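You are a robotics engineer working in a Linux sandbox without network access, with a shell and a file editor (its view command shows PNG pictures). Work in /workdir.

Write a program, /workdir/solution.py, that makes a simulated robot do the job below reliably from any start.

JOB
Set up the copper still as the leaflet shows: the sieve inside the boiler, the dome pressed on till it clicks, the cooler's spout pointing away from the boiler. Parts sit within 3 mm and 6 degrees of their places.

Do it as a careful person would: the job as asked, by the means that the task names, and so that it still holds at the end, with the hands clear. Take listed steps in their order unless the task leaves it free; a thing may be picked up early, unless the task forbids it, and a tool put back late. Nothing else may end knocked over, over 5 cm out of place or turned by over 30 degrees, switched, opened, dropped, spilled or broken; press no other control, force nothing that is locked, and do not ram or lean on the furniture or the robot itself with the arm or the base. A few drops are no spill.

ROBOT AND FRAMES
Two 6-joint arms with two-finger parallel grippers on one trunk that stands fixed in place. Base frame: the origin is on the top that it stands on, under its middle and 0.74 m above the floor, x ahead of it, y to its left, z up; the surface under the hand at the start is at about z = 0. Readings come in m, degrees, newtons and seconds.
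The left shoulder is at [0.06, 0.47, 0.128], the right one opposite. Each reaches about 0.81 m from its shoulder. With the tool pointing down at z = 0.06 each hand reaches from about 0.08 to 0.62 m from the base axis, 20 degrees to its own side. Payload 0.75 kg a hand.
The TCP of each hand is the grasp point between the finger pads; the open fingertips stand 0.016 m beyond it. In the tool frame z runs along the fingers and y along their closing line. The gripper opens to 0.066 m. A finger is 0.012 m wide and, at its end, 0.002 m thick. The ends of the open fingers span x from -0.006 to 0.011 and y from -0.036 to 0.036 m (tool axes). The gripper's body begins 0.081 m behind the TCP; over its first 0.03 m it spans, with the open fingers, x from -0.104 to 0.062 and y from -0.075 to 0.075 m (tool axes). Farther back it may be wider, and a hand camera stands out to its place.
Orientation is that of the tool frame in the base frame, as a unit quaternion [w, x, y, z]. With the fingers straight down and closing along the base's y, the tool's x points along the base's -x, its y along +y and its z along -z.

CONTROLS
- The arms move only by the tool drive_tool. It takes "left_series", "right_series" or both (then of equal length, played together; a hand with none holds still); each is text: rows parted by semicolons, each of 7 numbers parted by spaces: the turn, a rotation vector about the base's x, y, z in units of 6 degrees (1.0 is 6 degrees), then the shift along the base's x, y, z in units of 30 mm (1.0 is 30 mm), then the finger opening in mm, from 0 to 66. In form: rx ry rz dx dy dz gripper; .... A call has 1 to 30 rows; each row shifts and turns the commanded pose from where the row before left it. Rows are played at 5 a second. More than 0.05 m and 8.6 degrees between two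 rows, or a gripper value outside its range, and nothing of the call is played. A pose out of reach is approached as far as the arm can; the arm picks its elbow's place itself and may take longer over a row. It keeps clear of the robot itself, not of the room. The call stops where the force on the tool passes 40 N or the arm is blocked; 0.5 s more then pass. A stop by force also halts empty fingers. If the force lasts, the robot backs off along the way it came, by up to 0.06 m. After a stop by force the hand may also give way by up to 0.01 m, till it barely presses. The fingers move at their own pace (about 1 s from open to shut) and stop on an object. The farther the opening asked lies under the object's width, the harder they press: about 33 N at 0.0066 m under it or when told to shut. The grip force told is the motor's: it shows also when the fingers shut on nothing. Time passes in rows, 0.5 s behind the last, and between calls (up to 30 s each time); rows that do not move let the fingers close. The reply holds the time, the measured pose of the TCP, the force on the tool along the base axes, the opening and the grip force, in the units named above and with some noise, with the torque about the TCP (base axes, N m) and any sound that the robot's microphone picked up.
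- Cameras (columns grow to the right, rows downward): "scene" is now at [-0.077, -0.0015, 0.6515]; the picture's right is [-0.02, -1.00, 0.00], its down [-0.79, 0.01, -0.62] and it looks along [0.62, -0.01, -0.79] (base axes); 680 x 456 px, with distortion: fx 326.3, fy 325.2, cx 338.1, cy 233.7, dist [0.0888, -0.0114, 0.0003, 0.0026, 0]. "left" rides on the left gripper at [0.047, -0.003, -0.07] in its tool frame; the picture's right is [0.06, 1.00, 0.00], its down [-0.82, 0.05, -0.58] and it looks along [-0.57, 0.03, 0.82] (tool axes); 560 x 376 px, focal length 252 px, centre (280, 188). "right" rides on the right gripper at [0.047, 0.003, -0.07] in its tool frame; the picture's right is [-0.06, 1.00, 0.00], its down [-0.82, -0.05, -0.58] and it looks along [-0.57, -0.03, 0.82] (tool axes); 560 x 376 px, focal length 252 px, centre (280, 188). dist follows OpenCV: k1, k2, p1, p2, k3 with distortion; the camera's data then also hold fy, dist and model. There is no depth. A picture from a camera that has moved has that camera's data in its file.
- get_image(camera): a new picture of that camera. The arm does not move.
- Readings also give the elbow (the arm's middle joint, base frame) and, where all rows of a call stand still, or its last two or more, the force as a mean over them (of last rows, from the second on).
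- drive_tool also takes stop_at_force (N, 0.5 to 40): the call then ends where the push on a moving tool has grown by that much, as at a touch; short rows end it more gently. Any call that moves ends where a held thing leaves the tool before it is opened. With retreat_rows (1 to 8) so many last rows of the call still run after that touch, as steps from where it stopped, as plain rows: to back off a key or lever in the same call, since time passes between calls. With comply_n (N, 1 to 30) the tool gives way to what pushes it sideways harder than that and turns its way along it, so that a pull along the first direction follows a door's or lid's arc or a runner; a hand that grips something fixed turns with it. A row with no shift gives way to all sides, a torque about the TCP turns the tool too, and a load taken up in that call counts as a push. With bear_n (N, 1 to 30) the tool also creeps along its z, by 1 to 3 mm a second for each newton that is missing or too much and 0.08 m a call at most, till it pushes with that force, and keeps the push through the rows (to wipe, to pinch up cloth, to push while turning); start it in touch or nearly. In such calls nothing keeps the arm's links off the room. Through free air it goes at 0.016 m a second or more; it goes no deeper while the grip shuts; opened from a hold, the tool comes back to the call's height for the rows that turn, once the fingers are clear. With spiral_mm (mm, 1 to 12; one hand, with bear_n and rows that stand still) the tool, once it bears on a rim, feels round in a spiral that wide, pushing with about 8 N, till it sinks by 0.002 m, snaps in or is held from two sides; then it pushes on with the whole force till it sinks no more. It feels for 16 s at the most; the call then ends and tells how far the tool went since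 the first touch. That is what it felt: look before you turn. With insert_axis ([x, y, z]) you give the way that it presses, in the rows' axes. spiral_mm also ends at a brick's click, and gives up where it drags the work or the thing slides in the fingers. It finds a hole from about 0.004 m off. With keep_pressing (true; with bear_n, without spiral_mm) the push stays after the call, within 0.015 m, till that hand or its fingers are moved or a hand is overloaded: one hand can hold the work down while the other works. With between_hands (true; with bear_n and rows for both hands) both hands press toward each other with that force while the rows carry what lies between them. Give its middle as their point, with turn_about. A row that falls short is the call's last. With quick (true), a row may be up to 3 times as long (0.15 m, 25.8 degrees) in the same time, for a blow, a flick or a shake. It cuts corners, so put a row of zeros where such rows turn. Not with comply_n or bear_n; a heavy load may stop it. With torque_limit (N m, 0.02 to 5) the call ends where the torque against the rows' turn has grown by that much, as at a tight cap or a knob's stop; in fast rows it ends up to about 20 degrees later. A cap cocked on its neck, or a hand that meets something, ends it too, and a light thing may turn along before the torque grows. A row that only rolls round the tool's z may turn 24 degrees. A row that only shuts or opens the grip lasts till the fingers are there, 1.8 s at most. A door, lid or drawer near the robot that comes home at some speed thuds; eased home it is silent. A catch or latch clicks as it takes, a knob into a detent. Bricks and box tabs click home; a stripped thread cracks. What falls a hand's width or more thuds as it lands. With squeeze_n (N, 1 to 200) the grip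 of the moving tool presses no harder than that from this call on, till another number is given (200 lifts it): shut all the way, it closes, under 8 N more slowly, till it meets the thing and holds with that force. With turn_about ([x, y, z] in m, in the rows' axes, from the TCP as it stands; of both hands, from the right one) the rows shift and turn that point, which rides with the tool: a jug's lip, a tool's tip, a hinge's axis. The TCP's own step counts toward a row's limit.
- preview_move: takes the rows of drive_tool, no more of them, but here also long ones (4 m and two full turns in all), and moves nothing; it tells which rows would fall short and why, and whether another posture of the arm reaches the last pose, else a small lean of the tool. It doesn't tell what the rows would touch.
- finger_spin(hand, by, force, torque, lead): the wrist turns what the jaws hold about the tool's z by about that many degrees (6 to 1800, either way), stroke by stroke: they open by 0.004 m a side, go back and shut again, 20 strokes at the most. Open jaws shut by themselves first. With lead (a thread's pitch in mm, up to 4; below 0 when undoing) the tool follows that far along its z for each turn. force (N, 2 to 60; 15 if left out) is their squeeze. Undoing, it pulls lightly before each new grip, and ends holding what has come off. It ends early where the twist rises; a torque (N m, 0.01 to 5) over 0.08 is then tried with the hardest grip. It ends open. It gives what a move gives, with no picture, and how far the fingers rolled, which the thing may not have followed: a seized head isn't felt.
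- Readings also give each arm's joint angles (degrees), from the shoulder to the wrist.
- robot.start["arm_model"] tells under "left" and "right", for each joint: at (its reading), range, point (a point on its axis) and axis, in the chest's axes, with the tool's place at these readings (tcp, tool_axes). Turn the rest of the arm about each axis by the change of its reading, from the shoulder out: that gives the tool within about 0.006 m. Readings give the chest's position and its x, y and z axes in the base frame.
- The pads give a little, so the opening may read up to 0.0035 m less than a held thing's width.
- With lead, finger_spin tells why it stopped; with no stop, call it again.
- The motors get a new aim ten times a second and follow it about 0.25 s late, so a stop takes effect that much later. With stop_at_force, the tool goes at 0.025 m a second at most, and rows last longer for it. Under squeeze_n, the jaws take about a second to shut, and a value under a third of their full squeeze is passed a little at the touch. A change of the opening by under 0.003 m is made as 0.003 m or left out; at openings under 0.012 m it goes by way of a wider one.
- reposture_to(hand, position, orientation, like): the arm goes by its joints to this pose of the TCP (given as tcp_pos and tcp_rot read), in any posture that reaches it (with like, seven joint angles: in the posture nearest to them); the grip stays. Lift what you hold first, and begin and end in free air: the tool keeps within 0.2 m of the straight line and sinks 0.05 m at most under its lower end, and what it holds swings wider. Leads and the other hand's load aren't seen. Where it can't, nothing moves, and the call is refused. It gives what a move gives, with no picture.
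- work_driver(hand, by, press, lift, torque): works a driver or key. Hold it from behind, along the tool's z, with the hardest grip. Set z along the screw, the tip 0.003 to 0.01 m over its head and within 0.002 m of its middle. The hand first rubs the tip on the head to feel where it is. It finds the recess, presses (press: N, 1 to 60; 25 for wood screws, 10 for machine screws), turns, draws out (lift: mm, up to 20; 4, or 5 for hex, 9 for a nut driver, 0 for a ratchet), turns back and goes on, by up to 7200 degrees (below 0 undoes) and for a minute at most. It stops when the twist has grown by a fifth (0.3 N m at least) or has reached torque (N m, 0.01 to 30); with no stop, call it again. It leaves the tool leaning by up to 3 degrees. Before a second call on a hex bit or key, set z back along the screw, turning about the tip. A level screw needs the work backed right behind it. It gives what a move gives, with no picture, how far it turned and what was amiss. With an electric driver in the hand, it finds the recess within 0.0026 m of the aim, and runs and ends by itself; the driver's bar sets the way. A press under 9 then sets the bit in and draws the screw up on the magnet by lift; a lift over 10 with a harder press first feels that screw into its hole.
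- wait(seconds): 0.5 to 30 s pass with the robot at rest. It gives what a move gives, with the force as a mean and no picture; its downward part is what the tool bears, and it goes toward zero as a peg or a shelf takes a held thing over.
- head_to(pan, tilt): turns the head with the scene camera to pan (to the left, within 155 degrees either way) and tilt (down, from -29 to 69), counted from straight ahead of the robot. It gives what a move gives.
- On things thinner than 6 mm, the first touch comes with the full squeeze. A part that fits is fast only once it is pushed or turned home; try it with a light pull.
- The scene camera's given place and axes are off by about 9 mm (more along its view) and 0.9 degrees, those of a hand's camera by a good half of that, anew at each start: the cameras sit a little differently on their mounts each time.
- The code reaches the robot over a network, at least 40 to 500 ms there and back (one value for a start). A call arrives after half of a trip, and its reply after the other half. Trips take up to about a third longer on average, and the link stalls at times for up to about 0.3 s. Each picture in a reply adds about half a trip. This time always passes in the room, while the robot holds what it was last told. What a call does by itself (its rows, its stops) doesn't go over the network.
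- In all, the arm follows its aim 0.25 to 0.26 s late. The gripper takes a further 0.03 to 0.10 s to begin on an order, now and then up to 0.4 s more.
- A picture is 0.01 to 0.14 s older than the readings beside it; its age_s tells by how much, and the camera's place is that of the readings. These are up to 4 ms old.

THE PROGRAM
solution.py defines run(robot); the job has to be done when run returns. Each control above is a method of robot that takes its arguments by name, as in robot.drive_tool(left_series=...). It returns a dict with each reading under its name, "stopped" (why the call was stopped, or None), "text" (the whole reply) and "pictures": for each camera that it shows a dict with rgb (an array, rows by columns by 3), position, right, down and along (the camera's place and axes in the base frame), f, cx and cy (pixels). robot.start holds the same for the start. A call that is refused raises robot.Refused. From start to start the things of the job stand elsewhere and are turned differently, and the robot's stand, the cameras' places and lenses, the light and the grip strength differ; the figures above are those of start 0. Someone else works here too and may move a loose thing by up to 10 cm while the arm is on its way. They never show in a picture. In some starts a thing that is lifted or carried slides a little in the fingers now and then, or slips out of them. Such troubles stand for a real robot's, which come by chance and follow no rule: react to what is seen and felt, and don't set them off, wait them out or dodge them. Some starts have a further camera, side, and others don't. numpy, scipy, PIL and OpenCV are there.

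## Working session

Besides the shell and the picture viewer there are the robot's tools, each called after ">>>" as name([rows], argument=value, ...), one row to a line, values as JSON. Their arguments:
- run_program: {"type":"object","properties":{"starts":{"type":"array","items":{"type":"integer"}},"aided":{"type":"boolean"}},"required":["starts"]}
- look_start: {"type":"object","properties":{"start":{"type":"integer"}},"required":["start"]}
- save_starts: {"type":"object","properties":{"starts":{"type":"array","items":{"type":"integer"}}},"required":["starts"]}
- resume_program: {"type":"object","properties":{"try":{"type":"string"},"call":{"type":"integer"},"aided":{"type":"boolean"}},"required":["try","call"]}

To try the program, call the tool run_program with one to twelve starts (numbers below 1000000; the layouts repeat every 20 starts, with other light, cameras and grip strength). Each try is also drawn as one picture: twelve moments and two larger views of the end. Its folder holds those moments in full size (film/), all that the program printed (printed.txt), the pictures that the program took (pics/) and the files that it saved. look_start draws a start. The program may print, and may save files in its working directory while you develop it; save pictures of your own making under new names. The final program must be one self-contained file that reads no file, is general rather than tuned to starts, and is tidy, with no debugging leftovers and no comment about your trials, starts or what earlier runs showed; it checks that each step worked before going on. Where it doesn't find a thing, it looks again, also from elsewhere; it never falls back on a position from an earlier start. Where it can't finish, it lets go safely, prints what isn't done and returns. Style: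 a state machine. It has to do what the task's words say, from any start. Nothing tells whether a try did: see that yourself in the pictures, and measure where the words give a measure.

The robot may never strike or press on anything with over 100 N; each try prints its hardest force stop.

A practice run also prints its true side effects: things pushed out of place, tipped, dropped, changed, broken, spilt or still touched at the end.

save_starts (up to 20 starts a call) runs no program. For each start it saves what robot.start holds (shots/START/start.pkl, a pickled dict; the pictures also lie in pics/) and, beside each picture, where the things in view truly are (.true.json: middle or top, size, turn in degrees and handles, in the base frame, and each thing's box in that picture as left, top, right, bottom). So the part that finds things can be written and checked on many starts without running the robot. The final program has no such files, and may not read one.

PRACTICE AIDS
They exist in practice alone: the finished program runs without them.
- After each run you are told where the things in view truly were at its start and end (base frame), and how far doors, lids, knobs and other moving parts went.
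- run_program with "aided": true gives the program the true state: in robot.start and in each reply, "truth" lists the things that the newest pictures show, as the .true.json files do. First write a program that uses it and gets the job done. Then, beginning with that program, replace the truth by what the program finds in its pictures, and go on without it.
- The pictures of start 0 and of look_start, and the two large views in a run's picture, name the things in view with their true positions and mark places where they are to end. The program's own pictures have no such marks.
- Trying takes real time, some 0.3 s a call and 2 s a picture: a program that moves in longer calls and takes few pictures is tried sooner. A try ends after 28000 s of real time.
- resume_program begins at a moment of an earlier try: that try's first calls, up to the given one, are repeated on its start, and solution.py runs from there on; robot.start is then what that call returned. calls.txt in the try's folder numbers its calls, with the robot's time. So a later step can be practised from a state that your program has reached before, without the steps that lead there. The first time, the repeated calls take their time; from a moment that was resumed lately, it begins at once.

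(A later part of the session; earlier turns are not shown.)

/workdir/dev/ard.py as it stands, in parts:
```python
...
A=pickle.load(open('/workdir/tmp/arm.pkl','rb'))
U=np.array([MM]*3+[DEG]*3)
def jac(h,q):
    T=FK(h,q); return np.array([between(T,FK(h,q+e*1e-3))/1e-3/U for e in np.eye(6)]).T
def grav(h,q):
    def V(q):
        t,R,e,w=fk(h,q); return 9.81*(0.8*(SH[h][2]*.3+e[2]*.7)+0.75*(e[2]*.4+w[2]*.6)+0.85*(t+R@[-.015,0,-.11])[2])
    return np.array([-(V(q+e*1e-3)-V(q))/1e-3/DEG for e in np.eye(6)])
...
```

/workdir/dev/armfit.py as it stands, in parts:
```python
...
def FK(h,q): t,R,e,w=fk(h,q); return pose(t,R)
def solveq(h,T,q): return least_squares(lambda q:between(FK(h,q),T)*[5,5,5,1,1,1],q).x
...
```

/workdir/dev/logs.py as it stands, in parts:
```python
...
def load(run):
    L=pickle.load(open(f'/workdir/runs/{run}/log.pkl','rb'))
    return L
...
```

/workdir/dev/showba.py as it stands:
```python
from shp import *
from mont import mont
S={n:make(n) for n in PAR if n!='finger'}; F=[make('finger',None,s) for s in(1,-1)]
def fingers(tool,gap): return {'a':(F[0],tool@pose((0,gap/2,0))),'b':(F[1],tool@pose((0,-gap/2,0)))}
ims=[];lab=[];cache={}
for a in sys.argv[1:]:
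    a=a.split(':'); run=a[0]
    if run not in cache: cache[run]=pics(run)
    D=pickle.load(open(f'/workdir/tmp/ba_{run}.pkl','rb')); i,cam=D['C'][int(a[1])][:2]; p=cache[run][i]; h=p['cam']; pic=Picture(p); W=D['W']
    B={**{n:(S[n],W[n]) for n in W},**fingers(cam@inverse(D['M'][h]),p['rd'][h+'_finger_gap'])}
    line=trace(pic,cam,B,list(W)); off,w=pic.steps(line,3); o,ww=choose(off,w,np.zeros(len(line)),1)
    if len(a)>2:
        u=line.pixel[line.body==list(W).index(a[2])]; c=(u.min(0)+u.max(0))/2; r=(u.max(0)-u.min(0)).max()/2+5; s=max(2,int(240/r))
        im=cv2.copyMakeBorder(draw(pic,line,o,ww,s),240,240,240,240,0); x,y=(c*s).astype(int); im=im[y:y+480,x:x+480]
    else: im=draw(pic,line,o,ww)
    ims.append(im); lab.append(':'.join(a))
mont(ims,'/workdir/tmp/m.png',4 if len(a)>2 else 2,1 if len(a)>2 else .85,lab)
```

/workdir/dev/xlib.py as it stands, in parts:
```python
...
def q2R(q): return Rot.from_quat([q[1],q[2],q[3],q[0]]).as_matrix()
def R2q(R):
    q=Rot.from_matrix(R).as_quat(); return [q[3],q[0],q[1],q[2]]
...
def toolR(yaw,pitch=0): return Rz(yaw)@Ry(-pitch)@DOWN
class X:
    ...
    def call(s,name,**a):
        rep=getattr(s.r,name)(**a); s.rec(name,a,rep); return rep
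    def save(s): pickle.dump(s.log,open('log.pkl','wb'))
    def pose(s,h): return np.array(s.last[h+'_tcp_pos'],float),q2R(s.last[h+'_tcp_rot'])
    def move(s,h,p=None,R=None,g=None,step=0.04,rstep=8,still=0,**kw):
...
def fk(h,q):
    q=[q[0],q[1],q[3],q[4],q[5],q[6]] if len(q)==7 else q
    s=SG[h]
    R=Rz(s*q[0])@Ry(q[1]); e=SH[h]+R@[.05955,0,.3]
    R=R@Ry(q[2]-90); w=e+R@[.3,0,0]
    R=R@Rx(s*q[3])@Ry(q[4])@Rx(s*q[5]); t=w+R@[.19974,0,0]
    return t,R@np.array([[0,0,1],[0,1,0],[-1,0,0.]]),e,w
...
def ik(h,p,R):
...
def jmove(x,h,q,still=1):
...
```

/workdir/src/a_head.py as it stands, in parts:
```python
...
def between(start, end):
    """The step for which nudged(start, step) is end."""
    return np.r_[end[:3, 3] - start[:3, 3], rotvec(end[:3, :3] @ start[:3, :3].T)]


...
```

```bash
cd /workdir
cd dev; python3 - <<'E'
exec(open('ard.py').read().split('DATA=[]')[0])
for (run,h),v in list(A.items())[::2]+list(A.items())[1:6:2]:
    E=np.array([d['qc']-d['qm'] for d in v]); Q=np.array([d['qm'] for d in v]); G=np.array([grav(h,q) for q in Q]); D=np.diff(Q,axis=0); s=f'{run[4:]:8s}{h[0]} '
    for j in range(6):
        m=(np.abs(D[:,j])>1)&(np.abs(E[1:]).max(1)<3); X=np.c_[np.sign(D[m,j]),G[1:,j][m],np.ones(m.sum())]; c=np.linalg.solve(X.T@X+1e-3*np.eye(3),X.T@E[1:,j][m])
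        s+=f'| w{c[0]:5.2f} g{c[1]:5.2f} b{c[2]:5.2f} r{(E[1:,j][m]-X@c).std():4.2f}'
    print(s)
for run in ('005_start3','005_start17','005_start7'):
  L=load(run)
  for h in HANDS:
    T=[];E=[]
    for n,a,d,c in L:
        if h+'_series' in a:
            q=np.delete(d[h+'_joint angles'],2); qc=solveq(h,pose(*c[h]),q); J=jac(h,q)*U[:,None]/DEG
            T.append(J.T@np.r_[d[h+'_wrist_force'],d[h+'_torque']]); E.append(np.c_[qc-q,grav(h,q),np.ones(6)])
    T=np.array(T);E=np.array(E); s=run+h[0]
    for j in range(6):
        c=np.linalg.lstsq(E[:,j],T[:,j],rcond=1e-3)[0]; s+=f'| K{c[0]:5.2f} g{c[1]:5.2f} r{(T[:,j]-E[:,j]@c).std():4.2f}/{T[:,j].std():4.2f}'
    print(s)
E
```

```text
start13 l | w 0.14 g-0.00 b 0.06 r0.43| w 0.53 g-0.27 b 0.69 r0.54| w 0.33 g-2.35 b 9.61 r0.61| w 0.43 g 3.22 b 0.67 r0.78| w-0.04 g 0.41 b-1.01 r0.83| w 0.12 g-5.44 b-0.06 r0.55
start17 l | w 0.37 g 0.00 b 0.08 r0.59| w 0.66 g-0.01 b-0.12 r0.61| w 0.86 g-1.17 b 4.36 r0.90| w 0.69 g 2.77 b 0.48 r1.08| w 0.18 g-2.30 b-0.39 r1.06| w 0.06 g-14.88 b-0.02 r0.99
start19 l | w 0.11 g-0.00 b 0.04 r0.33| w 0.75 g-0.24 b 0.99 r0.70| w 0.53 g-1.04 b 4.51 r1.10| w-0.21 g-1.07 b 0.05 r1.08| w 0.07 g-2.63 b-0.41 r1.08| w 0.13 g-19.30 b 0.20 r0.70
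start26 l | w 0.11 g 0.00 b 0.17 r0.44| w 0.56 g-0.14 b 0.13 r0.54| w 0.44 g-1.74 b 7.09 r0.79| w 0.38 g 0.26 b 0.02 r1.14| w 0.24 g 2.72 b-1.00 r0.86| w 0.02 g 2.01 b 0.06 r0.75
start3  l | w 0.10 g 0.00 b 0.08 r0.36| w 0.50 g-0.23 b 0.56 r0.62| w 0.38 g-2.34 b 9.45 r0.88| w 0.12 g 0.73 b-0.17 r0.81| w 0.22 g 2.41 b-1.23 r1.00| w 0.31 g-10.64 b-0.03 r0.55
start35 l | w 0.17 g-0.00 b-0.07 r0.52| w 0.56 g-0.15 b 0.22 r0.55| w 0.34 g-2.26 b 9.48 r0.89| w 0.35 g 1.54 b 0.32 r1.24| w 0.22 g-0.01 b-0.63 r0.97| w-0.04 g-7.76 b-0.09 r0.96
start7  l | w 0.25 g 0.00 b-0.02 r0.55| w 0.37 g-0.02 b-0.35 r0.54| w 0.41 g-1.31 b 5.53 r1.03| w 0.48 g 0.96 b 0.28 r1.28| w 0.24 g 0.88 b-0.92 r1.17| w-0.24 g-2.20 b-0.49 r0.84
start9  l | w 0.19 g 0.00 b-0.08 r0.41| w 0.58 g-0.18 b 0.31 r0.45| w 0.49 g-1.56 b 6.79 r0.74| w 0.68 g 1.83 b 0.76 r0.97| w 0.15 g 3.39 b-1.20 r0.87| w-0.15 g 1.62 b-0.61 r0.68
start13 r | w 0.02 g 0.00 b 0.28 r0.50| w 0.77 g 0.05 b-0.72 r0.57| w 0.53 g 0.90 b-3.02 r0.99| w 0.72 g 5.92 b 1.26 r1.29| w 0.46 g-4.40 b-0.41 r1.13| w-0.05 g14.21 b-0.52 r0.96
start17 r | w 0.44 g-0.00 b-0.03 r0.44| w 0.46 g 0.14 b-1.52 r0.60| w 0.36 g-0.01 b 0.29 r0.95| w 0.59 g-0.47 b-0.02 r1.03| w 0.35 g 1.55 b-0.84 r1.14| w-0.10 g 4.96 b-0.38 r0.68
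start19 r | w 0.15 g-0.00 b 0.00 r0.47| w 0.61 g-0.19 b 0.71 r0.51| w 0.44 g-1.91 b 8.11 r0.85| w 0.33 g 1.27 b 0.02 r1.20| w-0.01 g 0.40 b-0.96 r0.85| w 0.02 g-14.70 b 0.14 r0.67
005_start3l| K-0.08 g-0.00 r0.28/0.28| K 0.04 g 0.15 r0.35/0.43| K-0.26 g-3.38 r1.11/1.29| K-0.02 g-0.04 r0.13/0.13| K 0.04 g-2.60 r0.73/0.84| K-0.00 g-0.18 r0.04/0.04
005_start3r| K-0.05 g-0.00 r0.41/0.41| K-0.01 g 0.06 r0.61/0.62| K-0.01 g-2.03 r1.36/1.40| K-0.00 g 0.07 r0.14/0.14| K-0.12 g-1.71 r1.11/1.17| K-0.01 g-0.22 r0.05/0.05
005_start17l| K-0.06 g 0.00 r0.30/0.30| K-0.02 g 0.09 r0.50/0.52| K-0.24 g-3.96 r1.21/1.35| K 0.01 g-0.17 r0.13/0.13| K 0.03 g-1.67 r0.92/0.94| K-0.00 g-0.77 r0.05/0.06
005_start17r| K-0.18 g 0.00 r0.47/0.48| K 0.04 g 0.09 r0.41/0.44| K-0.23 g-5.09 r1.11/1.31| K-0.04 g-0.19 r0.15/0.16| K 0.07 g-3.45 r0.90/0.98| K-0.00 g 0.19 r0.05/0.06
005_start7l| K-0.09 g 0.00 r0.28/0.30| K-0.02 g 0.05 r0.31/0.33| K-0.25 g-2.37 r1.04/1.14| K 0.02 g 0.00 r0.15/0.15| K 0.06 g-2.20 r0.75/0.79| K-0.00 g-0.28 r0.05/0.06
005_start7r| K-0.03 g-0.00 r0.32/0.32| K-0.01 g 0.07 r0.59/0.61| K-0.07 g-2.15 r1.31/1.34| K-0.00 g-0.11 r0.13/0.13| K 0.01 g-1.08 r1.06/1.07| K-0.00 g-0.35 r0.05/0.05
```

```bash
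cd /workdir/dev; python3 - <<'E'
exec(open('ard.py').read().split('DATA=[]')[0])
L=load('005_start3'); h='left'; prev=None;k=0
for n,a,d,c in L:
    if h+'_series' in a:
        q=np.delete(d[h+'_joint angles'],2); T=pose(*c[h]); qc=solveq(h,T,q); k+=1
        if prev is not None and (k<4 or 9<k<32 or k>54): print(k,len(a[h+'_series'].split(';')),'%.1f'%(d['time']-t),(q-prev).round(0).astype(int),'e',(qc-q).round(1),'cart',(between(FK(h,q),T)/U).round(1),d[h+'_wrist_force'],d[h+'_torque'])
        prev=q;t=d['time']
E
```

```text
2 5 1.6 [-36   4   2   0  -7 -36] e [ 0.4 -0.2  0.7 -0.6 -0.3  0.1] cart [-0.8  0.4 -2.8  0.5  0.2 -0.1] [0.3, -1.2, 2.2] [-0.01, 0.06, 0.02]
3 4 6.4 [ 4 15  0  0  0  0] e [ 0.9 -0.   0.3 -0.5 -0.3  0.3] cart [-0.1 -2.8 -1.6  0.5 -0.  -0.6] [-1.4, 0.6, -1.5] [0.01, -0.03, 0.03]
10 6 2.0 [ 35 -15   0   0   0   0] e [ 0.8 -0.   0.3 -0.8 -0.5  0.3] cart [ 0.5 -1.3 -1.4  0.4 -0.6 -0.2] [2.2, -0.6, 3.2] [-0.06, 0.03, -0.01]
11 11 2.8 [ 26  38  -7 -27 -34  65] e [-0.2  0.4 -1.2 -0.1 -0.1  0.3] cart [ 3.9 -3.8  4.4 -1.  -0.4  0.4] [-1.5, 4.7, -1.4] [0.07, 0.07, 0.0]
12 21 5.0 [ -46  -22   25   64   -3 -200] e [-0.  -1.4  1.1  0.5 -1.7 -0.8] cart [-0.4  0.7  3.5 -0.7 -1.9  0.5] [2.7, -1.9, 2.0] [0.04, -0.03, 0.04]
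13 9 2.6 [ 49  16 -22 -60  10  73] e [ 0.7 -0.4  0.1 -1.4 -0.8  1.2] cart [-0.1 -3.2  4.8 -1.  -1.6 -0. ] [-0.7, 2.8, -0.3] [0.03, 0.07, -0.01]
14 6 1.9 [-6  2 -3  8 -2 21] e [ 0.2 -0.3 -0.2 -1.3 -0.9  1.3] cart [ 3.6 -2.5  5.8 -1.1 -1.7  0.6] [-1.7, 4.1, -2.5] [0.04, -0.01, -0.04]
15 7 2.2 [-18 -25  24  28 -13 -54] e [ 0.5 -1.4  1.2 -0.9 -1.8  0.8] cart [-1.1  1.3  3.1 -0.9 -1.7  0.5] [2.0, -2.6, 1.3] [0.08, 0.03, 0.03]
16 7 2.2 [  3  45 -58 -16  43  -8] e [ 0.5 -1.2  1.5 -0.5 -2.3  0.2] cart [-0.6 -3.4  2.3 -1.1 -1.7 -0.4] [-4.8, 4.9, -3.1] [-0.05, -0.05, -0.01]
17 30 6.7 [-10 -51  70  30 -55 180] e [-1.  -0.2  0.1  1.6  0.  -1.7] cart [ 2.   1.6  2.  -0.8 -0.2 -0. ] [2.3, -1.8, 0.4] [0.07, -0.01, -0.06]
18 11 3.2 [  7  53 -65  -3  59 -26] e [ 0.2  0.4 -1.6  0.2  0.7 -0.4] cart [ 0.3 -3.   4.4 -0.7 -0.2 -0.8] [-4.6, 4.4, -2.3] [-0.06, -0.03, 0.09]
19 25 5.8 [  -6   -9   -2  -17   -9 -185] e [-0.1 -2.7  1.7 -0.3 -2.5 -0.2] cart [ 0.3  2.4 14.1 -2.  -2.9  0.3] [1.9, -1.1, -0.2] [0.04, 0.04, 0.02]
20 22 5.2 [ 41 -10  29 -33 -13 192] e [ 0.  -0.6 -0.5 -0.1  0.4  0.4] cart [-0.   0.2  7.  -0.9 -0.2  0.5] [1.6, -5.0, 0.9] [0.03, 0.07, -0.01]
21 3 1.3 [-1  0  0  0 -1 -1] e [-0.3  0.  -1.3  0.   0.6 -0.2] cart [ 2.6 -1.4  6.7 -0.6 -0.1  0.4] [-0.1, -1.2, -0.2] [-0.03, 0.0, 0.0]
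22 3 1.4 [1 0 0 0 1 1] e [ 0.  -0.5 -0.7 -0.1  0.6  0.3] cart [ 0.   0.   7.4 -0.8 -0.2  0.5] [1.3, -3.9, 0.3] [0.01, 0.01, -0.03]
23 3 1.4 [ 0 -2  3  0 -1  0] e [-0.3 -0.5 -0.6 -0.1  0.3  0.2] cart [ 2.3  0.4  7.4 -1.  -0.3  0.6] [-0.1, -5.5, 0.7] [0.04, 0.03, 0.0]
24 3 1.3 [ 0  1 -2  0  1  0] e [ 0.   0.6 -1.6 -0.1  0.5  0.1] cart [ 1.  -5.   4.1 -0.6 -0.2  0.3] [-0.5, 3.8, -1.8] [-0.04, 0.02, -0.03]
25 3 1.4 [ 0  0 -3  0  3 -1] e [-0.1  0.4 -1.5  0.1  0.4 -0.2] cart [ 1.1 -4.   5.  -0.6 -0.1  0.1] [-0.9, 3.6, -1.5] [-0.05, -0.04, -0.03]
26 3 1.3 [ 0  0  2  0 -2  1] e [-0.1  0.5 -0.4 -0.1  0.3  0.3] cart [ 0.9 -1.1 -1.6  0.2 -0.   0.5] [0.6, -1.0, 2.6] [0.06, 0.0, -0.01]
27 27 6.2 [ -34   27  -42   38   17 -217] e [-0.1 -1.7  2.1  0.3 -2.7 -0.8] cart [ 1.8 -1.7  5.5 -2.  -1.5 -0.2] [-5.8, 5.5, -2.4] [0.01, -0.06, 0.06]
28 30 6.8 [ 25 -36  44 -29 -18 238] e [-0.  -0.7 -0.3  0.3  0.1  0.2] cart [-1.1  0.9  6.  -1.   0.1  0.3] [1.4, -4.9, 2.1] [0.01, 0.01, -0.05]
29 14 3.5 [ -40   -6   17   37  -14 -127] e [ 0.6 -0.8  0.2 -1.  -1.   0.7] cart [ 0.2 -1.   4.2 -0.  -1.6  0.2] [3.5, -1.6, 1.1] [0.09, 0.04, 0.04]
30 16 4.0 [ 16   6  -8 -18   6 -81] e [ 0.3 -0.7  0.4 -0.2 -2.  -0.4] cart [ 1.9 -4.   3.8 -1.5 -1.8 -0.6] [-2.8, 3.6, -1.8] [-0.04, -0.02, 0.03]
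31 7 2.2 [  2  39 -62  -2  35 -30] e [-0.2 -2.8  3.9  0.2 -3.7 -0.8] cart [ 1.5 -0.3  6.  -2.2 -1.6 -0.7] [-5.3, 6.8, -3.8] [-0.06, 0.0, 0.01]
55 10 2.7 [  0  -3   3  -2  -1 -63] e [ 0.2 -2.   1.4 -0.4 -2.  -0.4] cart [-1.8  1.8  8.  -1.6 -2.1 -0.6] [3.4, -3.2, 2.1] [0.03, 0.06, 0.02]
56 5 1.7 [ -8  19 -14  15   6 -11] e [-0.3 -1.1  0.6  0.4 -1.9 -0.8] cart [ 2.8 -1.2  6.7 -1.8 -1.6 -0.1] [-3.7, 3.5, -2.0] [0.0, -0.04, 0.06]
57 30 6.8 [  5  11 -16 -14  16 238] e [ 1.   2.9 -5.2 -2.8  4.9 56.2] cart [ 1.1 -0.1  2.8  4.4 -4.2 55.6] [-3.3, 3.7, -1.6] [-0.02, 0.04, -0.06]
58 9 2.4 [ 1  4 -5 -3  6 56] e [-0.1 -0.8  0.2  0.7 -0.8  0.5] cart [-0.4 -1.9  5.7 -1.5 -0.4  0.4] [-4.7, 5.9, -2.8] [-0.03, 0.0, -0.05]
59 15 3.8 [ 16 -35  46  -4 -32 -77] e [-0.2 -0.9 -0.   0.5  0.  -0.7] cart [-1.2  1.4  6.2 -0.9 -0.1 -0.5] [1.9, -3.4, 1.5] [0.07, 0.01, 0.04]
60 7 2.2 [-25 -22   0   9  27 -67] e [ 0.2 -0.6  0.3 -0.4 -0.2  0. ] cart [-1.1  1.6  1.  -0.  -0.6 -0.1] [1.2, -1.3, 0.6] [-0.04, -0.06, 0.03]
61 7 2.0 [-40   0   0   0   0  -1] e [ 0.4 -0.3  0.2 -0.6 -0.2  0.7] cart [-0.7  0.4  0.3  0.4 -0.3  0.5] [0.7, -0.7, -0.3] [0.01, -0.03, 0.0]
```

```bash
cd /workdir/dev; python3 - <<'E'
exec(open('ard.py').read().split('DATA=[]')[0])
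for (run,h),v in list(A.items()):
    X=[];Y=[];JJ=[]
    for a,d in zip(v,v[1:]):
        e=d['qc']-d['qm']; D=d['qm']-a['qm']; g=grav(h,d['qm'])
        if np.abs(e).max()>3 or d['qm'][2]<30 or d['qm'][4]<30: continue
        Ji=np.linalg.inv(jac(h,d['qm'])); B=np.eye(6); B[3:,3:]=d['told'][:3,:3]; O=Ji@B
        for j in range(6):
            if abs(D[j])>1.5:
                x=np.zeros(18); x[:6]=O[j]; x[6+j]=np.sign(D[j]); x[12+j]=g[j]*(j in(1,2,3,4)); X.append(x);Y.append(e[j]);JJ.append(j)
    X=np.array(X);Y=np.array(Y);JJ=np.array(JJ); c=np.linalg.solve(X.T@X+1e-3*np.eye(18),X.T@Y); r=Y-X@c
    print(f'{run[9:]:2s}{h[0]}','off',c[:6].round(1),'w',c[6:12],'g',c[13:17],'r',np.array([r[JJ==j].std() for j in range(6)]))
E
```

```text
13l off [-0.3 -0.1 -5.8 -0.5  0.9 -0.1] w [0.29 0.54 0.3  0.14 0.02 0.32] g [-0.16 -0.12 -0.46 -0.67] r [0.11 0.15 0.26 0.15 0.2  0.16]
13r off [ -0.6   1.2 -11.7   1.3   0.9  -0. ] w [0.21 0.71 0.44 0.17 0.04 0.37] g [-0.14 -0.16 -0.51  0.28] r [0.08 0.14 0.28 0.09 0.22 0.13]
17l off [-0.2 -0.8 -8.7 -1.   1.   0. ] w [0.25 0.65 0.56 0.1  0.11 0.33] g [-0.13 -0.21 -0.82 -0.03] r [0.14 0.2  0.36 0.12 0.23 0.21]
17r off [ 0.6  1.2 -8.3  1.1  0.9 -0. ] w [0.34 0.63 0.32 0.18 0.08 0.32] g [-0.18 -0.08 -0.31 -0.07] r [0.13 0.17 0.3  0.15 0.21 0.18]
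19l off [-0.1 -0.1 -7.3 -0.8  0.8  0. ] w [0.24 0.71 0.54 0.11 0.11 0.31] g [-0.14 -0.16 -0.55 -0.22] r [0.11 0.28 0.37 0.16 0.21 0.21]
19r off [ 1.3  1.1 -9.2  0.9  0.9 -0. ] w [0.28 0.73 0.6  0.1  0.1  0.32] g [-0.19 -0.09 -0.72  0.03] r [0.14 0.17 0.32 0.13 0.18 0.2 ]
26l off [ 0.4 -1.2 -6.1 -0.2  1.2 -0.1] w [0.24 0.72 0.51 0.21 0.03 0.31] g [-0.18 -0.07 -0.67 -0.61] r [0.19 0.27 0.43 0.14 0.27 0.28]
26r off [ -0.    1.1 -12.7   1.2   0.7  -0.1] w [0.23 0.82 0.65 0.16 0.23 0.27] g [-0.14 -0.21 -0.57  0.64] r [0.11 0.23 0.43 0.18 0.3  0.22]
3 l off [-0.5  0.6 -4.3 -0.6  0.8  0.1] w [0.18 0.52 0.48 0.1  0.09 0.28] g [-0.11 -0.19 -0.61 -0.72] r [0.11 0.14 0.23 0.14 0.21 0.2 ]
3 r off [  1.7   1.8 -12.3   1.4   0.9   0.1] w [0.25 0.72 0.44 0.11 0.1  0.35] g [-0.17 -0.13 -0.95  0.18] r [0.14 0.16 0.3  0.14 0.21 0.21]
35l off [-1.1  0.6 -8.  -1.   0.9  0.2] w [0.2  0.6  0.23 0.1  0.05 0.35] g [-0.15 -0.09 -0.56 -0.69] r [0.14 0.26 0.5  0.15 0.27 0.19]
35r off [ -0.1  -0.2 -10.6   1.2   0.7   0.1] w [0.21 0.59 0.44 0.24 0.15 0.34] g [-0.12 -0.23  0.26  0.75] r [0.15 0.18 0.37 0.21 0.24 0.19]
7 l off [-1.2  0.4 -8.3 -0.9  1.2  0.2] w [0.31 0.52 0.39 0.14 0.06 0.4 ] g [-0.13 -0.17 -0.6  -0.57] r [0.13 0.21 0.32 0.17 0.2  0.26]
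7 r off [ -0.2  -0.8 -11.    1.1   0.9   0. ] w [0.28 0.58 0.37 0.14 0.08 0.29] g [-0.13 -0.17 -0.77 -0.18] r [0.11 0.17 0.33 0.15 0.22 0.15]
9 l off [-0.8 -0.1 -7.3 -0.9  0.7  0. ] w [0.22 0.72 0.59 0.19 0.15 0.29] g [-0.15 -0.15 -0.37  0.03] r [0.1  0.17 0.26 0.17 0.19 0.17]
9 r off [-0.6  0.1 -9.3  1.1  0.8 -0. ] w [0.25 0.63 0.5  0.15 0.07 0.3 ] g [-0.14 -0.14 -0.75 -1.22] r [0.09 0.13 0.23 0.15 0.18 0.18]
```

```bash
cd /workdir
cat dev/xlib.py > solution.py; cat >> solution.py <<'E'
def run(robot):
    x=X(robot)
    try:
        h='left'
        q=np.array([0,5,85,10,85,10.]); p,R=fk(h,q)[:2]; x.cmd[h]=(p,R)
        r=x.call('reposture_to',hand=h,position=list(p),orientation=R2q(R),like=list(np.insert(q,2,0))); print(r['text'])
        for s,n in((.2,12),(-.2,16),(.2,16),(.05,10),(0,3),(-.5,8),(0,3)):
            for k in range(n):
                q=q+s*np.array([.6,1,-1,.6,.6,.6]); jmove(x,h,q,still=0); x.log[-1][1]['tag']='step'
        x.grip[h]=0
        for P,R in(([.36,.62,.035],toolR(20)),([.60,.55,.035],toolR(10,30))):
            jmove(x,h,ik(h,np.array(P)+[0,0,.1],R)); jmove(x,h,ik(h,P,R))
            n=0
            while n<40 and x.last[h+'_wrist_force'][2]<22:
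                n+=1; x.move(h,x.cmd[h][0]-[0,0,.002]); x.log[-1][1]['tag']='press'
            for k in range(n//2+1): x.move(h,x.cmd[h][0]+[0,0,.004]); x.log[-1][1]['tag']='press'
            x.move(h,x.cmd[h][0]+[0,0,.1])
    finally: x.save()
    print(' '*3000)
E
cat > dev/an1.py <<'E'
exec(open('ard.py').read().split('DATA=[]')[0])
from xlib import q2R
L=load(sys.argv[1]); h='left'; prev=None
for n,a,d,c in L[1:]:
    q=np.delete(d[h+'_joint angles'],2); T=pose(*c[h]); qc=solveq(h,T,q); M=pose(d[h+'_tcp_pos'],q2R(d[h+'_tcp_rot']))
    q=least_squares(lambda z:np.r_[between(FK(h,z),M)/U*[10,10,10,9,9,9],(z-q)*10],q).x
    tau=(jac(h,q)*U[:,None]/DEG).T@np.r_[d[h+'_wrist_force'],d[h+'_torque']]
    if n=='reposture_to': print('rep',d['time'],qc-q)
    if a.get('tag')=='step' and 's' in sys.argv[2]: print(' '.join('%3d'%v for v in (q-prev)*100),'| e',' '.join('%4d'%v for v in (qc-q)*100))
    if a.get('tag')=='press' and 'p' in sys.argv[2]: print('%.0f'%(T[2,3]*1000),(M[:3,3]*1000).round(1),d[h+'_wrist_force'],'e',(qc-q)[[1,2,4]].round(1),'tau',tau[[1,2,4]].round(1))
    prev=q
E
```

```text
(no output)
```

>>> run_program(starts=[3], aided=true)

```text
start 3: the program ran to its end; ended at 98 s after 115 calls; force stops 0; side effects: none; picture: runs/006_start3/film.png
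truly, at the start (base frame, m): still base middle [0.367, 0.075, 0.035], turned -90.0 degrees; spirit burner middle [0.216, 0.09, 0.018], turned -14.0 degrees; iron trivet middle [0.174, 0.29, 0.025], turned -81.0 degrees; copper boiler middle [0.502, 0.105, 0.038], turned 7.0 degrees; herb sieve middle [0.376, 0.444, 0.024], turned -74.0 degrees; copper cooler middle [0.227, -0.362, 0.042], turned -59.0 degrees; swan neck pipe middle [0.41, -0.205, 0.065], turned -100.0 degrees; still thermometer middle [0.24, -0.009, 0.014], turned 73.0 degrees; copper dome middle [0.246, -0.117, 0.03], turned -14.0 degrees; pipe rest middle [0.41, -0.205, 0.037], turned -100.0 degrees; small wooden stand middle [0.319, -0.211, 0.014], turned -90.0 degrees; leaflet middle [0.615, -0.184, 0.133], turned -87.0 degrees
truly, at the end (base frame, m): still base middle [0.367, 0.075, 0.035], turned -90.0 degrees; spirit burner middle [0.216, 0.09, 0.018], turned -14.0 degrees; iron trivet middle [0.174, 0.29, 0.025], turned -81.0 degrees; copper boiler middle [0.502, 0.105, 0.038], turned 7.0 degrees; herb sieve middle [0.376, 0.444, 0.024], turned -74.0 degrees; copper cooler middle [0.227, -0.362, 0.042], turned -59.0 degrees; swan neck pipe middle [0.41, -0.205, 0.065], turned -100.0 degrees; still thermometer middle [0.24, -0.009, 0.014], turned 73.0 degrees; copper dome middle [0.246, -0.117, 0.03], turned -14.0 degrees; pipe rest middle [0.41, -0.205, 0.037], turned -100.0 degrees; small wooden stand middle [0.319, -0.211, 0.014], turned -90.0 degrees; leaflet middle [0.615, -0.184, 0.133], turned -87.0 degrees
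```

```bash
cd /workdir/dev; python3 an1.py 006_start3 s | head -60;  python3 an1.py 006_start3 p | awk 'NR%2==0'
```

```text
rep 1.5 [-0.27 -0.25 -0.19  0.39 -0.03 -0.35]
 -3  15   5  30  -1  -8 | e  -11  -19  -44   20   10  -14
 -1  15  -1  32   3  -1 | e    2  -15  -62    0   19   -1
  1   1   1   0  -1   0 | e   12    3  -84   12   32   10
  1  34   2  25   0  -1 | e   23  -11 -106   -1   45   24
 16  36 -11  -6  49  30 | e   18  -27 -115   16    7    5
 17   9  -8   0   2   8 | e   12  -17 -126   29   17    9
  5  37 -19  17   5   6 | e   19  -35 -127   23   23   14
 19   7 -15   4   6  20 | e   12  -22 -131   31   29    6
  7  18 -17  17  21   3 | e   17  -21 -134   26   20   14
 23  24 -34  -1  12  28 | e    5  -26 -119   40   19   -1
  5  20 -27  17  29   8 | e   12  -26 -112   34    1    1
 16   6  -2   0  -1  13 | e    7  -12 -129   45   15    0
  1   0  -2   0   0   0 | e   -5  -33 -107   33    3  -11
  0   3  -6   0  15   0 | e  -16  -56  -81   20  -23  -24
  0  -1   2  -1  -2   0 | e  -28  -74  -63   10  -32  -35
  0   1  -4 -15 -48  -1 | e  -40  -96  -39   13    4  -46
-16  -1   2   0   3 -28 | e  -35 -114  -21    2  -11  -29
-19   1  -2   0  -3 -13 | e  -28 -135    0   -8  -19  -27
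 -7 -24  76 -11 -70 -20 | e  -32 -131  -56   -9   38  -19
-15   0  -3  -9  27  -5 | e  -29 -151  -32  -11   -1  -25
 -8 -19   3 -11  -4 -13 | e  -32 -152  -16  -12   -8  -24
 -9 -21  13  -6 -15  -9 | e  -35 -150   -9  -17   -5  -26
-20 -20  20   0  -2 -20 | e  -26 -150  -10  -29  -14  -17
-23 -22  29 -10 -32 -23 | e  -15 -148  -19  -31    5   -6
-15  -8   9   0   0 -23 | e  -11 -159   -8  -43   -6    4
 -7 -43  43 -59 -26   1 | e  -15 -135  -32    3    7   -8
-15  -1  -1   0   9 -11 | e  -12 -153  -11   -7  -14   -9
-11 -23   2  -2  -1 -14 | e  -12 -150    6  -17  -24   -6
  2  -3  12 -10 -17   0 | e   -2 -127  -26    5    5    5
  0   0   4   0 -10   0 | e    8 -108  -50   17   28   18
  0   0  -1  29  41   1 | e   19  -87  -69    0   -1   28
  3  -1  -1   1   0  12 | e   28  -66  -88   11   10   28
 21   0   2  -2   0  20 | e   18  -45 -110   25   23   19
  5  11 -32  23  38  10 | e   25  -37  -97   14   -2   21
 20  10  -6   1   2  25 | e   16  -28 -111   24    7    8
  7  12   0  25   2   3 | e   20  -20 -130   11   16   17
 18  29 -32   1   5  19 | e   14  -30 -118   21   23    9
  2  20 -16  18  19   6 | e   23  -31 -121   15   16   15
 21   4  -3   2   0  15 | e   14  -15 -137   24   28   11
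 11  27 -30  12  31  12 | e   14  -23 -127   23    9   11
 15  13 -27   0  13  18 | e   11  -17 -119   35    7    5
  0  23 -19  19  17   0 | e   23  -20 -120   27    1   16
 17  21 -26   1   1  19 | e   17  -22 -113   38   12    9
  8  27 -28  17  27  10 | e   21  -30 -104   32   -3   11
  3   1  -1  -1  -1   1 | e   21  -26 -108   37    0   12
  1  -1   0   0  -3   0 | e   22  -19 -112   40    7   15
 12  23  -6   1   1  10 | e   12  -38 -111   41    8    7
  0   1  -2  -1  -2   5 | e   15  -35 -113   45   14    4
  0   1  -4   0   1   0 | e   17  -31 -114   48   15    7
 -1  17 -18  19  20  -5 | e   21  -44 -101   31   -1   15
  0   1  -4   0   1   0 | e   23  -41 -102   33    0   18
  0   0   0   1  -1   4 | e   26  -37 -106   35    3   16
 20   3   0   0   0  20 | e    9  -35 -110   37    6   -1
  0   1  -3   0  -7   0 | e   11  -32 -111   41   16    2
  1   1  -1   0  -1   0 | e   10  -33 -110   41   17    1
  0   5  -2   0   0   0 | e   10  -38 -107   41   18    1
  0   0   0   0   0   0 | e   10  -38 -107   41   18    1
  0   0   0   0   0   0 | e  -19  -88  -57   11  -11  -28
-25  -2  42 -13 -55 -31 | e  -23 -135  -50   -5   14  -26
33 [358.7 618.   31.4] [0.0, 0.0, 1.2] e [-0.2 -0.1 -0.4] tau [-0.4 -0.3  0. ]
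29 [359.2 618.2  26.9] [-0.9, -0.3, 0.8] e [-0.3 -0.  -0.2] tau [-0.2  0.2  0.2]
25 [359.2 618.3  23.3] [0.7, 0.0, 1.4] e [-0.3  0.  -0.3] tau [-0.5 -0.5 -0.1]
21 [359.6 618.5  19.2] [0.8, 0.0, 1.2] e [-0.4  0.1 -0.2] tau [-0.5 -0.5 -0.1]
17 [359.6 618.4  15.2] [0.9, -1.2, 3.4] e [-0.3  0.1 -0.2] tau [-1.1 -0.8 -0. ]
13 [359.5 618.4  14.9] [-3.4, -2.4, 16.7] e [ 0.2  0.2 -0.8] tau [-5.  -1.9  1. ]
9 [359.5 618.3  14.7] [-7.4, -4.0, 25.0] e [ 0.8  0.2 -1.3] tau [-7.1 -2.   2. ]
17 [359.5 618.4  15. ] [-0.6, -1.0, 8.7] e [-0.2 -0.2  0.2] tau [-2.9 -1.6  0.1]
25 [354.8 616.4  15.3] [0.6, 0.7, -0.6] e [-1.2 -0.7  0.2] tau [ 0.1 -0.2 -0.2]
33 [352.4 615.3  20.2] [0.8, 0.2, -2.4] e [-1.4 -1.1  0.4] tau [ 0.6  0.2 -0.2]
33 [596.4 549.2  27.7] [1.3, 0.2, 1.3] e [-0.2 -0.6  0.1] tau [-0.8 -0.8 -0.3]
29 [596.7 549.3  22.5] [0.2, 0.2, 1.6] e [-0.4 -0.4 -0.1] tau [-0.8 -0.6 -0.1]
25 [597.  549.4  19.7] [-0.4, 0.9, 3.2] e [-0.3 -0.3 -0.2] tau [-1.6 -1.  -0.2]
21 [597.5 549.2  19.6] [-6.0, -1.5, 9.0] e [ 0.1 -0.2 -0.5] tau [-4.1 -0.8  0.4]
17 [598.2 549.5  19.4] [-8.7, -1.1, 13.2] e [ 0.5 -0.1 -0.7] tau [-5.9 -1.3  0.5]
13 [598.9 549.7  19.4] [-12.9, -1.1, 18.0] e [ 0.9 -0.1 -0.8] tau [-8.  -1.4  0.9]
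9 [599.4 549.8  19.3] [-15.7, -1.3, 23.3] e [ 1.3 -0.  -1. ] tau [-10.5  -2.2   0.9]
17 [599.4 549.9  19.5] [-7.5, -0.9, 12.1] e [ 0.4 -0.3  0.1] tau [-5.7 -1.6  0.1]
25 [599.1 549.7  19.9] [1.6, -0.9, 3.2] e [-0.4 -0.5  0.8] tau [-2.  -1.8 -0.7]
33 [597.4 549.4  19.8] [2.9, 0.7, 1.0] e [-1.2 -0.5  0.8] tau [-1.  -1.5 -0.7]
```

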